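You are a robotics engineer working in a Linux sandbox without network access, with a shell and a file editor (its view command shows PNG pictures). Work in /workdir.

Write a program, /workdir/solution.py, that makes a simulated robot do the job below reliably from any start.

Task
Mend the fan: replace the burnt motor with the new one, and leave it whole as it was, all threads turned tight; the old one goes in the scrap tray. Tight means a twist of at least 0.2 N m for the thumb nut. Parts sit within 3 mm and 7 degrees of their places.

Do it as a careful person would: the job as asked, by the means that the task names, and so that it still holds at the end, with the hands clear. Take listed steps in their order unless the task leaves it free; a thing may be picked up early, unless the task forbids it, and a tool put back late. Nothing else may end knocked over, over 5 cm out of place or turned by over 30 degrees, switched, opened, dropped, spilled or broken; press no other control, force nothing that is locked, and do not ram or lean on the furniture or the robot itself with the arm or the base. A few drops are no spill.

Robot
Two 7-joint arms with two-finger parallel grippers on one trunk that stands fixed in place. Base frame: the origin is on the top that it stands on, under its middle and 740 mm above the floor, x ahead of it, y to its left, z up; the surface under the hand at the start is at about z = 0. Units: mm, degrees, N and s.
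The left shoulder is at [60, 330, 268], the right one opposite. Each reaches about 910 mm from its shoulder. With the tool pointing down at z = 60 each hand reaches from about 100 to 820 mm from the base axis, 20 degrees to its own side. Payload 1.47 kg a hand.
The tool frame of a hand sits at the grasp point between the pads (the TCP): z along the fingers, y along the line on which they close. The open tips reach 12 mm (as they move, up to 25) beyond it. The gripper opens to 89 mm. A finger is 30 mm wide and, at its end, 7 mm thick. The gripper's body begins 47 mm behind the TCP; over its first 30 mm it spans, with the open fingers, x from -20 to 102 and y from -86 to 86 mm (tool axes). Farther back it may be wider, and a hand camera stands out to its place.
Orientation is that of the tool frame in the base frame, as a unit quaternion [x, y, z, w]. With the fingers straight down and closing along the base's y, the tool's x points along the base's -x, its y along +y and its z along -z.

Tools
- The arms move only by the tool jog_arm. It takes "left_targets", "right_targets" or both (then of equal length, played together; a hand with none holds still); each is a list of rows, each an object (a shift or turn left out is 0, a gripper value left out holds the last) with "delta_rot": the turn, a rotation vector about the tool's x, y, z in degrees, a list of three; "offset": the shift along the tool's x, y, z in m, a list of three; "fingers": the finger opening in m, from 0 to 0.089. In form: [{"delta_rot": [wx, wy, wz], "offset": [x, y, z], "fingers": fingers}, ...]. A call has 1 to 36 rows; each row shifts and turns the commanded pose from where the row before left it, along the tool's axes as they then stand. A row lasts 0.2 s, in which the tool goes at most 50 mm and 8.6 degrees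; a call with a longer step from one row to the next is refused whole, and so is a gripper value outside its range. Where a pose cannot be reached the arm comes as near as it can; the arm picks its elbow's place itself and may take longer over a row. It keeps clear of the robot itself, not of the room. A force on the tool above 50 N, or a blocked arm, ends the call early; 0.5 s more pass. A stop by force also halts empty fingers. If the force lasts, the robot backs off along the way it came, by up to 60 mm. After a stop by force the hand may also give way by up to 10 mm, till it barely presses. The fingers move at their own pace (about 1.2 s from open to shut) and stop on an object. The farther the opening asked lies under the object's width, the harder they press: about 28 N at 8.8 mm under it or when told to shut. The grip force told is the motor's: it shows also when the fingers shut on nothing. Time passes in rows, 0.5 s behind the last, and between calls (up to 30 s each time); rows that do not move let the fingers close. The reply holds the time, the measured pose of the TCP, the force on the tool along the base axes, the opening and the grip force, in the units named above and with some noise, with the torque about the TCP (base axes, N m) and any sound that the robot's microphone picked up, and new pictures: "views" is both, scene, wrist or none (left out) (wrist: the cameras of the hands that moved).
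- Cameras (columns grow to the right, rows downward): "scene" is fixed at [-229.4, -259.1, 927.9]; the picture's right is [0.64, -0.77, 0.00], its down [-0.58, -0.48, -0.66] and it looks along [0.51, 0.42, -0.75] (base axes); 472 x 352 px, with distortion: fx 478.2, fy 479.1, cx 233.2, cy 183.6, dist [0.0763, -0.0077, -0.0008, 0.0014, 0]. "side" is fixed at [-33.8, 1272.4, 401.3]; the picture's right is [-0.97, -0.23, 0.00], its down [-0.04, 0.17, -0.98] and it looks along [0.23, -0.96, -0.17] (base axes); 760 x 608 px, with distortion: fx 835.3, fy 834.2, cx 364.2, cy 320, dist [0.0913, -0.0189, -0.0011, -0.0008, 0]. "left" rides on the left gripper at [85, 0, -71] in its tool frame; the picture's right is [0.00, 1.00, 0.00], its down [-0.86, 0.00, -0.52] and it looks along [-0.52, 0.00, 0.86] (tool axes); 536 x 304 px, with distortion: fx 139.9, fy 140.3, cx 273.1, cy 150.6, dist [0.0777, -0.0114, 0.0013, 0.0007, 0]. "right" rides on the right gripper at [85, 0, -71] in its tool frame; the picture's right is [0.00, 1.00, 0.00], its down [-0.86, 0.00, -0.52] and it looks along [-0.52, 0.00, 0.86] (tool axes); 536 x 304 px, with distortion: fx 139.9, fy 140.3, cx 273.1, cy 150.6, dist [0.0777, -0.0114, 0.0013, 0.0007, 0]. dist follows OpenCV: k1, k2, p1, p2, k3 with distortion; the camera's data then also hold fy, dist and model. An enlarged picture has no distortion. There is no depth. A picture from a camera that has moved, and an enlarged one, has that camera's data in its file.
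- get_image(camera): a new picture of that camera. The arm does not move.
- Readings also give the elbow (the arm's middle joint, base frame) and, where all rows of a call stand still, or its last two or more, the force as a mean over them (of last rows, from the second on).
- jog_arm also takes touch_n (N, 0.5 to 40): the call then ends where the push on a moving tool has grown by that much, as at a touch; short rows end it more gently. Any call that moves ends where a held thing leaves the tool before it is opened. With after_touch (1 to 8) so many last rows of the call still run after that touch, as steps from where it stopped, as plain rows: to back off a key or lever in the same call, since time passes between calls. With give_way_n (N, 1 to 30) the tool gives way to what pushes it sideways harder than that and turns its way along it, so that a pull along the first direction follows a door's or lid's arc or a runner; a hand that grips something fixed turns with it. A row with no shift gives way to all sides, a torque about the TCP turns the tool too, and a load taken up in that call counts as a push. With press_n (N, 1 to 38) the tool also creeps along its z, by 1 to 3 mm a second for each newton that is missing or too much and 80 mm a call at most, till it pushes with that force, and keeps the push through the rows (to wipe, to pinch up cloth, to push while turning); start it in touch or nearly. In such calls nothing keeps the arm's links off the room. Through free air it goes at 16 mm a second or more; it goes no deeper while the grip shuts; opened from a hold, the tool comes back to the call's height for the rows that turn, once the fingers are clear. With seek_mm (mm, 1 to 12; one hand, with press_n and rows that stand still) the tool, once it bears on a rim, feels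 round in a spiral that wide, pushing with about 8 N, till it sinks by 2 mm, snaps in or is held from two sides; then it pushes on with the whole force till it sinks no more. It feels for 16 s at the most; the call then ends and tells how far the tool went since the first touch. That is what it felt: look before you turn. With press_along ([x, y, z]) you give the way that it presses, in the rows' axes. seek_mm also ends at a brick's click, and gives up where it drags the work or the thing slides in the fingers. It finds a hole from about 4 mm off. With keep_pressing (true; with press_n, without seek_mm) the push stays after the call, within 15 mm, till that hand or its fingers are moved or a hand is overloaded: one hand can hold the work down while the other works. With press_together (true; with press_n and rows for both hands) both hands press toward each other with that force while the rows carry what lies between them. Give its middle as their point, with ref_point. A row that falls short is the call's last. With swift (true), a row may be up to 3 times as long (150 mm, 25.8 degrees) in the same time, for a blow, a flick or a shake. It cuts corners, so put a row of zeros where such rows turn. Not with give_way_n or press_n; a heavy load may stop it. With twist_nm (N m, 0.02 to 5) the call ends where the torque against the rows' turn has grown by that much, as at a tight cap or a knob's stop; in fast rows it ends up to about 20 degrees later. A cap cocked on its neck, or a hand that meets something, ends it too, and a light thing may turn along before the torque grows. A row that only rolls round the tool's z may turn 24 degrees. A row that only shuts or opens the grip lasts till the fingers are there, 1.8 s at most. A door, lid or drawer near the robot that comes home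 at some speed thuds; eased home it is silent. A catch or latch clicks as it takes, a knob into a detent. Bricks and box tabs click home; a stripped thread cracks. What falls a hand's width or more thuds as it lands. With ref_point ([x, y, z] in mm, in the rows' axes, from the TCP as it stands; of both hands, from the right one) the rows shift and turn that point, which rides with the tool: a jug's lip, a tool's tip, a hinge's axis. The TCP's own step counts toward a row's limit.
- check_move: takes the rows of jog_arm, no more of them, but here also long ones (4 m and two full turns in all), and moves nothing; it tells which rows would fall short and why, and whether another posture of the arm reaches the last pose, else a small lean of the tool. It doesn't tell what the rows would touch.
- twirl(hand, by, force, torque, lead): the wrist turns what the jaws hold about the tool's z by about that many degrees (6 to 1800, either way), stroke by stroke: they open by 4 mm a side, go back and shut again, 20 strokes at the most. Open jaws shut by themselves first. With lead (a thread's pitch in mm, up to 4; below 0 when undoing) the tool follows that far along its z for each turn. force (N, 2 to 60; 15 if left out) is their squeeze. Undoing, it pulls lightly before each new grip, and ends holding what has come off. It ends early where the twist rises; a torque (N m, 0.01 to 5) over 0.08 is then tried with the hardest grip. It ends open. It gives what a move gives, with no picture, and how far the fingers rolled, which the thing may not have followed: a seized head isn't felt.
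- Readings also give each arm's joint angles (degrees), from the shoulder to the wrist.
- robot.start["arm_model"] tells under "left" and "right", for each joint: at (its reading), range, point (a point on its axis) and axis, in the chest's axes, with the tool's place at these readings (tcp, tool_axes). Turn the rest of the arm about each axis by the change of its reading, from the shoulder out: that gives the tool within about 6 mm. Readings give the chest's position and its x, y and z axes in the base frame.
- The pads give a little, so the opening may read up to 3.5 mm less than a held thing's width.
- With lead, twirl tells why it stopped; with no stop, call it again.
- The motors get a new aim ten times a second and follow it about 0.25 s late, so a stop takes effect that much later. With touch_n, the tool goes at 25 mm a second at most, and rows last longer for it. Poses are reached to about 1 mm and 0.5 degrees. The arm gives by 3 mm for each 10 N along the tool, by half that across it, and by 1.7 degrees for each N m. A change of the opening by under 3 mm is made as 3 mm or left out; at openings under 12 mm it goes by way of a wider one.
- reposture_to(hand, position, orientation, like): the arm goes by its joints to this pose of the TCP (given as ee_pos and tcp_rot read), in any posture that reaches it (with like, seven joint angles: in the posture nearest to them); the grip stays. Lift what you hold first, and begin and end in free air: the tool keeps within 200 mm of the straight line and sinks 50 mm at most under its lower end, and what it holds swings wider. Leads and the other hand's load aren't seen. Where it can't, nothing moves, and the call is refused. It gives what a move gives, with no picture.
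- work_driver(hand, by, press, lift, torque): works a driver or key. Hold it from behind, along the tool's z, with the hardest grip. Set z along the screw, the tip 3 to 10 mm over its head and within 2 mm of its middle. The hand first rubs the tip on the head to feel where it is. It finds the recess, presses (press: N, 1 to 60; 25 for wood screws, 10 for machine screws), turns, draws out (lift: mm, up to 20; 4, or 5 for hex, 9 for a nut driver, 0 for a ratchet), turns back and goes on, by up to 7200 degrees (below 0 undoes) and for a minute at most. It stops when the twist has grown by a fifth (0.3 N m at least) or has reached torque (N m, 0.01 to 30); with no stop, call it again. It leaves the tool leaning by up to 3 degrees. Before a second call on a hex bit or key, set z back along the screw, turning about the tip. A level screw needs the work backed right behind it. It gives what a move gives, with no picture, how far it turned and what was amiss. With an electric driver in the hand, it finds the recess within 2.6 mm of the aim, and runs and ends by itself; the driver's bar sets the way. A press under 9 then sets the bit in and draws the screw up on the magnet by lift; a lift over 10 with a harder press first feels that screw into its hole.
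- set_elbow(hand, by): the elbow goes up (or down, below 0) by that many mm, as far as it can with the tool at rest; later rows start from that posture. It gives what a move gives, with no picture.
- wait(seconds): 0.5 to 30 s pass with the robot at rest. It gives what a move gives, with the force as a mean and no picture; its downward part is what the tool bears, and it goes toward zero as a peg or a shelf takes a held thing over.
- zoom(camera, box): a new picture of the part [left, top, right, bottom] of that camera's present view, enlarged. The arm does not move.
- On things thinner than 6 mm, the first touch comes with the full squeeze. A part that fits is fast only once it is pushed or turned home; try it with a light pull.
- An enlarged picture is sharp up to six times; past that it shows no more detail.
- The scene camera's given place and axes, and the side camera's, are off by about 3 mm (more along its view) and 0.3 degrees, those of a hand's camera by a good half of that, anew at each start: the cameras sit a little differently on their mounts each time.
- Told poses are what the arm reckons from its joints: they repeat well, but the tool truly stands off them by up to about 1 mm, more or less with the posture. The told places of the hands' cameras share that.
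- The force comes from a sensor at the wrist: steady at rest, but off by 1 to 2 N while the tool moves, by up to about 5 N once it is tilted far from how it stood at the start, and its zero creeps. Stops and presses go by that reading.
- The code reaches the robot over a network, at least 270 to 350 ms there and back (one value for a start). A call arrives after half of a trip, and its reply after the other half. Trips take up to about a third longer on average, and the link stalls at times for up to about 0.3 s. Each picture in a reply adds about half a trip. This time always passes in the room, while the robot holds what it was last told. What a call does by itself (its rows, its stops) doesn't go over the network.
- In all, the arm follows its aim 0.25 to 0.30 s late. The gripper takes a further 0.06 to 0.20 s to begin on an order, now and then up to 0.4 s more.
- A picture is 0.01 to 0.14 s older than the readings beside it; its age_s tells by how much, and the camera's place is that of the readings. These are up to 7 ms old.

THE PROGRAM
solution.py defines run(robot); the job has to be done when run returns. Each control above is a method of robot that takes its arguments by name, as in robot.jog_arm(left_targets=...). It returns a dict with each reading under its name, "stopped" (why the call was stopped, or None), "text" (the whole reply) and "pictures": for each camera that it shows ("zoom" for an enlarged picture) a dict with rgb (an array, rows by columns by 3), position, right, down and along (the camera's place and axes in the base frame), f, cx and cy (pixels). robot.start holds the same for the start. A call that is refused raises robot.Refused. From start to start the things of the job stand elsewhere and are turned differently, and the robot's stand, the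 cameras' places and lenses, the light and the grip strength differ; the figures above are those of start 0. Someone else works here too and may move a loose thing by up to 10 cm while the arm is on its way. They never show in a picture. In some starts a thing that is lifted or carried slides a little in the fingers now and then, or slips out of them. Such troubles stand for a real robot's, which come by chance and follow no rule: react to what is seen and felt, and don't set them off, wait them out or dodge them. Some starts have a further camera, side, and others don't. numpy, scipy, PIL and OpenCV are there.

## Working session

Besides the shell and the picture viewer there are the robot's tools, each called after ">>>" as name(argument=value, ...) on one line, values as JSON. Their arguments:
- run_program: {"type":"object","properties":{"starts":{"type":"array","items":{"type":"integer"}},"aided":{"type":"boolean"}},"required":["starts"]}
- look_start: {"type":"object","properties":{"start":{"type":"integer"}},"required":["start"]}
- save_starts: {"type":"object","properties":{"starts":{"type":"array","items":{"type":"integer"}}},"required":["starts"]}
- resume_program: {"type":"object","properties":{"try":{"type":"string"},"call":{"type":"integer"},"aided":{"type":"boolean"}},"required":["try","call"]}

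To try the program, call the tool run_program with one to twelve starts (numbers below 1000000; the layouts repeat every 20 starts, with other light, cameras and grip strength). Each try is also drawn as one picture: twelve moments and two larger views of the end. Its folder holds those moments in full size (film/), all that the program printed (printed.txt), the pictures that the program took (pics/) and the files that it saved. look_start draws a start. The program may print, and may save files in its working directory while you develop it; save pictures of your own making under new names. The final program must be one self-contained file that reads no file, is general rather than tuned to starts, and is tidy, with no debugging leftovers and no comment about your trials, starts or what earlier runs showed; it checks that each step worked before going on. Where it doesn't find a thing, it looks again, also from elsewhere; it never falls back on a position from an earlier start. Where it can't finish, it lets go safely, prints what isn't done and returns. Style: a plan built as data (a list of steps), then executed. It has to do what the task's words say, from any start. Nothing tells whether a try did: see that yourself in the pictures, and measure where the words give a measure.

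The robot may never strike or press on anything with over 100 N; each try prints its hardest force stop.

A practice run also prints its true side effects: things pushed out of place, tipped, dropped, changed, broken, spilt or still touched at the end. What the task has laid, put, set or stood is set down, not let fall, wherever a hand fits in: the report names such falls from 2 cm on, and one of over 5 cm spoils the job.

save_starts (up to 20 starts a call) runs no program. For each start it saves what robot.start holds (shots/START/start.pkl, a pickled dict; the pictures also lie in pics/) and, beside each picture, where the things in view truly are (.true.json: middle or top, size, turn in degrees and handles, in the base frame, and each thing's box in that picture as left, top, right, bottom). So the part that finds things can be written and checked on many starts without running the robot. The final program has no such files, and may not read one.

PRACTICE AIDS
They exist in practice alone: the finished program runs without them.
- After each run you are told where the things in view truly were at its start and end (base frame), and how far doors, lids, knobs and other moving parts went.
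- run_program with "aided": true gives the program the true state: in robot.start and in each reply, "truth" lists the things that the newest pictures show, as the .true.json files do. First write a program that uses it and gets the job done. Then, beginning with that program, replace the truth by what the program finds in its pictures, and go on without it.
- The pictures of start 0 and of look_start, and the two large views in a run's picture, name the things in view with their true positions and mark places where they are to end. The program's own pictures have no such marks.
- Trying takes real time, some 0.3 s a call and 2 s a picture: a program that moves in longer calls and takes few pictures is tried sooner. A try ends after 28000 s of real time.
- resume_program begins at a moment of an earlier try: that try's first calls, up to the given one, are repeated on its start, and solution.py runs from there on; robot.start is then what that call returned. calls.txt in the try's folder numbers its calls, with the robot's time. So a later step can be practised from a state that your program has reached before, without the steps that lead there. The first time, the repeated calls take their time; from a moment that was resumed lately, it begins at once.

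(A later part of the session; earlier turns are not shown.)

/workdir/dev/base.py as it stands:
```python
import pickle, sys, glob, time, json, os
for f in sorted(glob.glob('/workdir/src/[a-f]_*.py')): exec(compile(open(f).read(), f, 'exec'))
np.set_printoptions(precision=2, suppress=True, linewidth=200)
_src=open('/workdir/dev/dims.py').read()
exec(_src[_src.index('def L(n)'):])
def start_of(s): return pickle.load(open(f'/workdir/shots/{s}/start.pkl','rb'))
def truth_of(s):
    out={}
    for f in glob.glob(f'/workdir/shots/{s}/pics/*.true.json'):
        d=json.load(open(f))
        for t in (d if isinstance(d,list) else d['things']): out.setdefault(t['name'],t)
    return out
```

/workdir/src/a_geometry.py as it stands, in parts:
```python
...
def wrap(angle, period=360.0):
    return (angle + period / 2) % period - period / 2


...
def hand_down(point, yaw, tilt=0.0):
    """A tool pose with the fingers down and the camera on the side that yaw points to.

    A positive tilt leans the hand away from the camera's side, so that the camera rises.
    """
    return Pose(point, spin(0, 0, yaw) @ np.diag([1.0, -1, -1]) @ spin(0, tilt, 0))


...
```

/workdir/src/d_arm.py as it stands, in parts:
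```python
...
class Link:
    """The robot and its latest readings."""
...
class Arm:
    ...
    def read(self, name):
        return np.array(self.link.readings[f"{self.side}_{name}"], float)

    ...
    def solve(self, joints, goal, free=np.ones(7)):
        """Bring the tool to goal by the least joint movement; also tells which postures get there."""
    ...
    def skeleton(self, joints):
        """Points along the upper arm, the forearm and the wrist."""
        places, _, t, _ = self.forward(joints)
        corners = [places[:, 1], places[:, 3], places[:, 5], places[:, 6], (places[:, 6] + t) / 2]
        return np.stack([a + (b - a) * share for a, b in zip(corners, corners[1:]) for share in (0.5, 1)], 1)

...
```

View /workdir/pics/m.png

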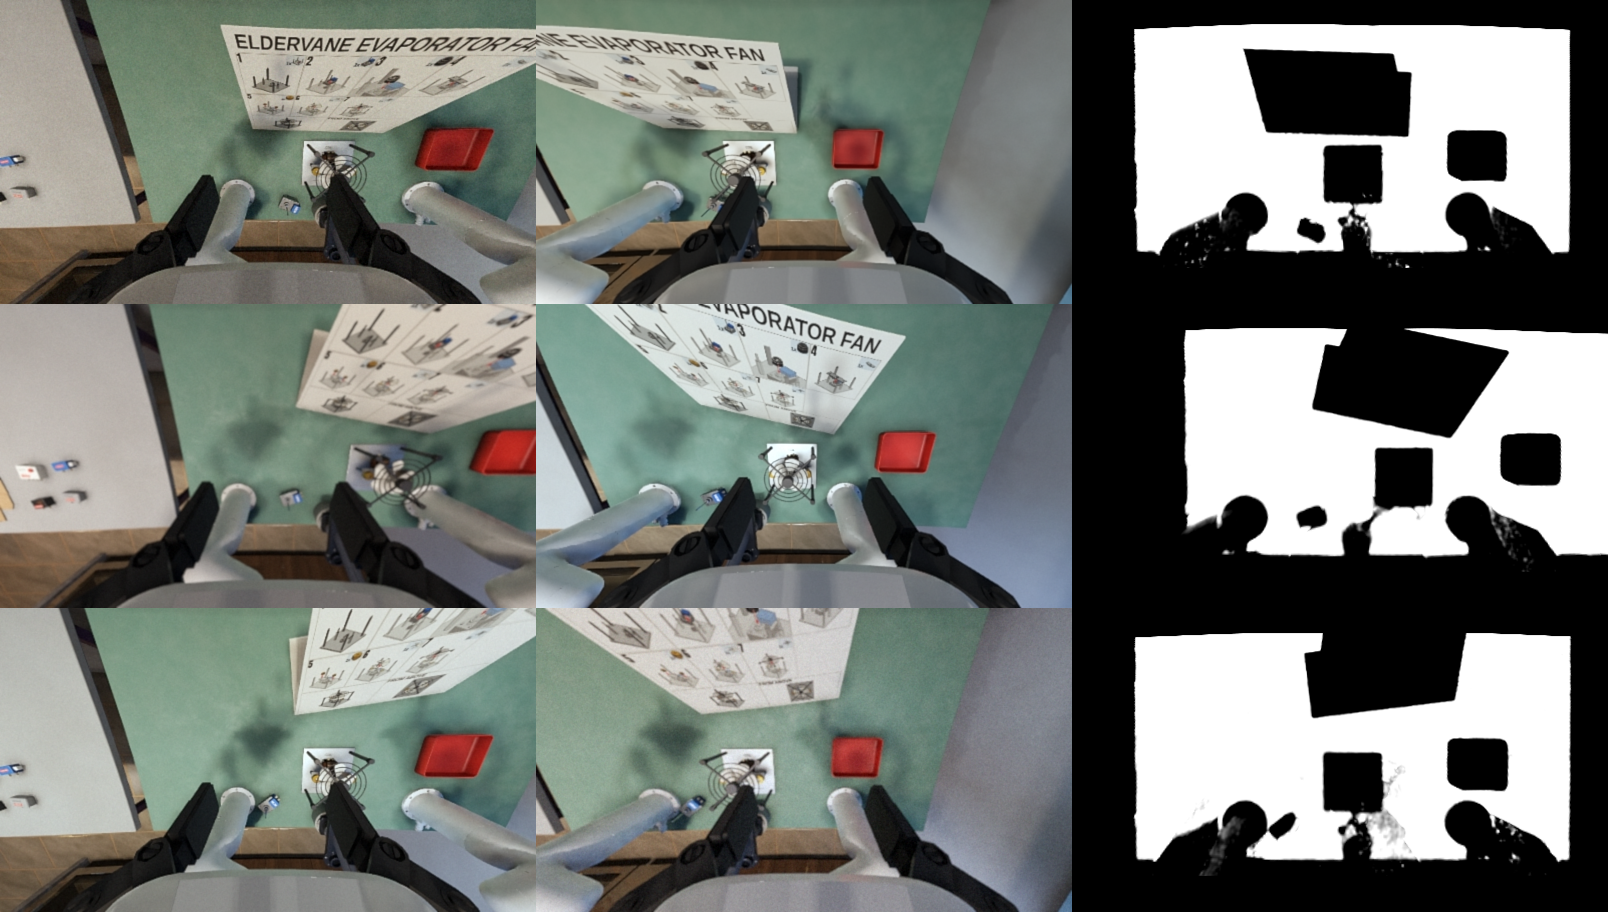

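```bash
cd /workdir; cat > dev/t7.py <<'EOF'
exec(open('/workdir/dev/base.py').read())
def chroma(p):
    l=np.log(cv2.GaussianBlur(np.float32(p['rgb']),(0,0),1.5)+8); r,g,b=l.transpose(2,0,1)
    m=(2*g-r-b>0.18)&(g-r>0.05)&(g>np.log(50))
    return np.array([np.median((r-g)[m]),np.median((b-g)[m]),np.median(np.exp(g[m])),m.mean(), *np.percentile((2*g-r-b)[m],[5,50,95])])
for s in range(20):
    st=start_of(s); print(s,chroma(st['pictures']['left']),chroma(st['pictures']['right']))
    if s in (2,14,18):
        P=pickle.load(open(f'runs/018_start{s}/survey.pkl','rb')); print('  ',chroma(P[0]),chroma(P[3]))
EOF
python dev/t7.py
```

```text
0 [ -0.26  -0.07 145.68   0.31   0.28   0.33   0.37] [ -0.26  -0.07 138.01   0.35   0.27   0.33   0.39]
1 [ -0.18  -0.16 137.68   0.32   0.29   0.34   0.37] [ -0.18  -0.13 111.71   0.25   0.27   0.33   0.36]
2 [ -0.18  -0.15 138.2    0.29   0.28   0.34   0.4 ] [ -0.23  -0.12 123.48   0.24   0.23   0.35   0.4 ]
   [ -0.17  -0.17 129.72   0.32   0.28   0.35   0.39] [ -0.2   -0.13 135.51   0.36   0.27   0.35   0.4 ]
3 [ -0.25  -0.06 124.61   0.36   0.25   0.31   0.34] [ -0.22  -0.05 125.34   0.33   0.23   0.28   0.32]
4 [ -0.22  -0.1  141.31   0.34   0.29   0.33   0.36] [ -0.24  -0.08 119.92   0.36   0.3    0.33   0.37]
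5 [ -0.16  -0.17 127.46   0.32   0.28   0.33   0.37] [ -0.21  -0.14 119.14   0.33   0.29   0.36   0.4 ]
6 [ -0.22  -0.09 136.77   0.43   0.27   0.3    0.34] [ -0.19  -0.05 115.73   0.26   0.2    0.25   0.29]
7 [ -0.21  -0.11 128.51   0.34   0.27   0.32   0.36] [ -0.23  -0.08 119.03   0.34   0.28   0.32   0.36]
8 [ -0.18  -0.11 122.14   0.33   0.24   0.29   0.33] [ -0.23  -0.07 105.58   0.28   0.26   0.3    0.35]
9 [ -0.23  -0.11 114.31   0.36   0.3    0.35   0.4 ] [ -0.25  -0.08 117.79   0.32   0.28   0.34   0.38]
10 [ -0.26  -0.09 128.72   0.33   0.31   0.35   0.39] [ -0.25  -0.07 130.07   0.34   0.29   0.33   0.37]
11 [ -0.21  -0.12 115.65   0.32   0.28   0.33   0.37] [ -0.26  -0.09 113.63   0.31   0.31   0.36   0.4 ]
12 [ -0.21  -0.11 142.49   0.34   0.28   0.33   0.37] [ -0.2   -0.09 122.19   0.36   0.26   0.3    0.34]
13 [ -0.18  -0.1  139.34   0.33   0.23   0.29   0.34] [ -0.25  -0.06 123.17   0.34   0.27   0.32   0.36]
14 [ -0.18  -0.13 131.81   0.29   0.26   0.31   0.36] [ -0.27  -0.07 120.85   0.24   0.25   0.33   0.37]
   [ -0.18  -0.13 135.2    0.25   0.25   0.32   0.35] [ -0.26  -0.07 137.06   0.37   0.26   0.33   0.37]
15 [ -0.25  -0.1  132.52   0.36   0.29   0.35   0.39] [ -0.22  -0.1  140.29   0.34   0.28   0.33   0.37]
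16 [ -0.18  -0.12 140.38   0.34   0.26   0.3    0.34] [ -0.25  -0.06 126.91   0.35   0.28   0.32   0.36]
17 [ -0.29  -0.07 122.98   0.36   0.3    0.36   0.4 ] [ -0.19  -0.11 136.03   0.3    0.26   0.31   0.34]
18 [ -0.2   -0.11 166.28   0.38   0.26   0.32   0.37] [ -0.17  -0.1  141.4    0.34   0.22   0.29   0.34]
   [ -0.19  -0.12 159.61   0.36   0.26   0.32   0.37] [ -0.16  -0.1  150.12   0.34   0.22   0.28   0.33]
19 [ -0.22  -0.08 128.56   0.3    0.26   0.31   0.35] [ -0.27  -0.06 137.28   0.24   0.26   0.34   0.38]
```

```bash
cd /workdir; cat > dev/t8.py <<'EOF'
exec(open('/workdir/dev/base.py').read())
class R: 
    start=start_of(5)
link=Link(R); arm=Arm(link,'left')
rng=np.random.default_rng(0)
for rad in (100,120,140,160,180,200,220):
  for z in (38,205):
    goal=hand_down([60+rad,330,z],90)
    J=rng.uniform(arm.limits[:,0],arm.limits[:,1],(1500,7))
    J,ok=arm.solve(J,goal); J,ok=arm.solve(J,goal)
    J=wrap(J-arm.limits.mean(1))+arm.limits.mean(1)
    m=np.minimum(J-arm.limits[:,0],arm.limits[:,1]-J).min(1)
    sk=arm.skeleton(J)
    good=ok&(m>0)&(sk[:,1,2]>300)&(np.abs(J[:,2])<90)
    for nm,sel in (('norm',np.abs(J[:,4])<90),('flip',np.abs(J[:,4])>=90)):
        g=good&sel
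        if g.any():
            k=np.argmax(np.where(g,np.minimum(m,15)-np.abs(J[:,2])/20,-99)); print(rad,z,nm,g.sum(),J[k].round(),round(m[k]),sk[k,1].round(),sk[k,3].round(),sk[k,5].round())
EOF
python dev/t8.py
```

```text
100 38 flip 119 [ -26.  -19.   17.  173. -167.  -26. -111.] 8 [ 23. 295. 561.] [231. 357. 285.] [160. 330. 188.]
100 205 norm 38 [ -0. -93.   0. 171.   0. 102.  90.] 10 [-235.  329.  305.] [ 84. 330. 452.] [160. 330. 355.]
100 205 flip 128 [ 62. -57. -24. 160. 159. -76. -36.] 16 [-23. 535. 467.] [205. 268. 452.] [160. 330. 355.]
120 38 flip 142 [ 36. -16. -26. 170. 164. -25. -65.] 11 [ 46. 369. 563.] [249. 298. 285.] [180. 330. 188.]
120 205 norm 110 [-39. -93.  21. 169.  22. 104.  55.] 12 [-158.  129.  300.] [118. 287. 452.] [180. 330. 355.]
120 205 flip 155 [ 54. -50. -25. 157. 160. -71. -46.] 15 [-34. 499. 494.] [235. 277. 452.] [180. 330. 355.]
140 38 flip 171 [ 49. -13. -39. 166. 160. -26. -61.] 15 [ 67. 373. 562.] [267. 293. 285.] [200. 330. 188.]
140 205 norm 147 [-49. -92.  28. 167.  29. 104.  47.] 14 [-113.   90.  304.] [144. 278. 452.] [200. 330. 355.]
140 205 flip 152 [ -52.  -44.   27.  154. -160.  -68. -129.] 15 [-26. 182. 512.] [259. 378. 452.] [200. 330. 355.]
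160 38 flip 152 [ -63.  -11.   53.  162. -159.  -26. -119.] 16 [ 85. 287. 561.] [287. 367. 285.] [220. 330. 188.]
160 205 norm 157 [-39. -81.  26. 166.  26.  94.  57.] 15 [-145.  134.  358.] [156. 289. 452.] [220. 330. 355.]
160 205 flip 129 [ 52. -39. -31. 150. 159. -66. -54.] 16 [-11. 466. 523.] [281. 285. 452.] [220. 330. 355.]
180 38 norm 19 [-45. -85.  81. 180.  81.  85.  45.] 1 [-109.   88.  302.] [186. 276. 285.] [240. 330. 188.]
180 38 flip 117 [ -80.  -10.   71.  159. -158.  -26. -119.] 17 [103. 288. 559.] [307. 366. 285.] [240. 330. 188.]
180 205 norm 164 [ -0. -66.   0. 166.   0.  80.  90.] 15 [-187.  329.  434.] [164. 330. 452.] [240. 330. 355.]
180 205 flip 143 [ -52.  -34.   33.  147. -160.  -64. -123.] 15 [  3. 210. 534.] [304. 371. 452.] [240. 330. 355.]
200 38 norm 107 [-53. -84.  82. 176.  82.  84.  41.] 5 [-74.  67. 307.] [210. 273. 285.] [260. 330. 188.]
200 38 flip 118 [ 99. -35. -81. 161. 122. -42. -19.] 20 [137. 482. 512.] [285. 258. 285.] [260. 330. 188.]
200 205 norm 189 [ -0. -60.   0. 164.   0.  76.  90.] 17 [-167.  329.  460.] [184. 330. 452.] [260. 330. 355.]
200 205 flip 111 [ -54.  -30.   37.  143. -160.  -63. -120.] 15 [ 20. 220. 542.] [326. 368. 452.] [260. 330. 355.]
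220 38 norm 189 [ 60. -84. -84. 172. -83.  85. 141.] 9 [-43. 607. 302.] [232. 389. 285.] [280. 330. 188.]
220 38 flip 145 [  63.   10.  -71.  150. -160.  -28. -115.] 15 [134. 292. 554.] [349. 362. 285.] [280. 330. 188.]
220 205 norm 184 [  1. -54.  -1. 162.  -1.  72.  91.] 19 [-146.  335.  483.] [204. 331. 452.] [280. 330. 355.]
220 205 flip 149 [ -58.  -27.   42.  140. -160.  -62. -119.] 15 [ 38. 228. 547.] [347. 366. 452.] [280. 330. 355.]
```

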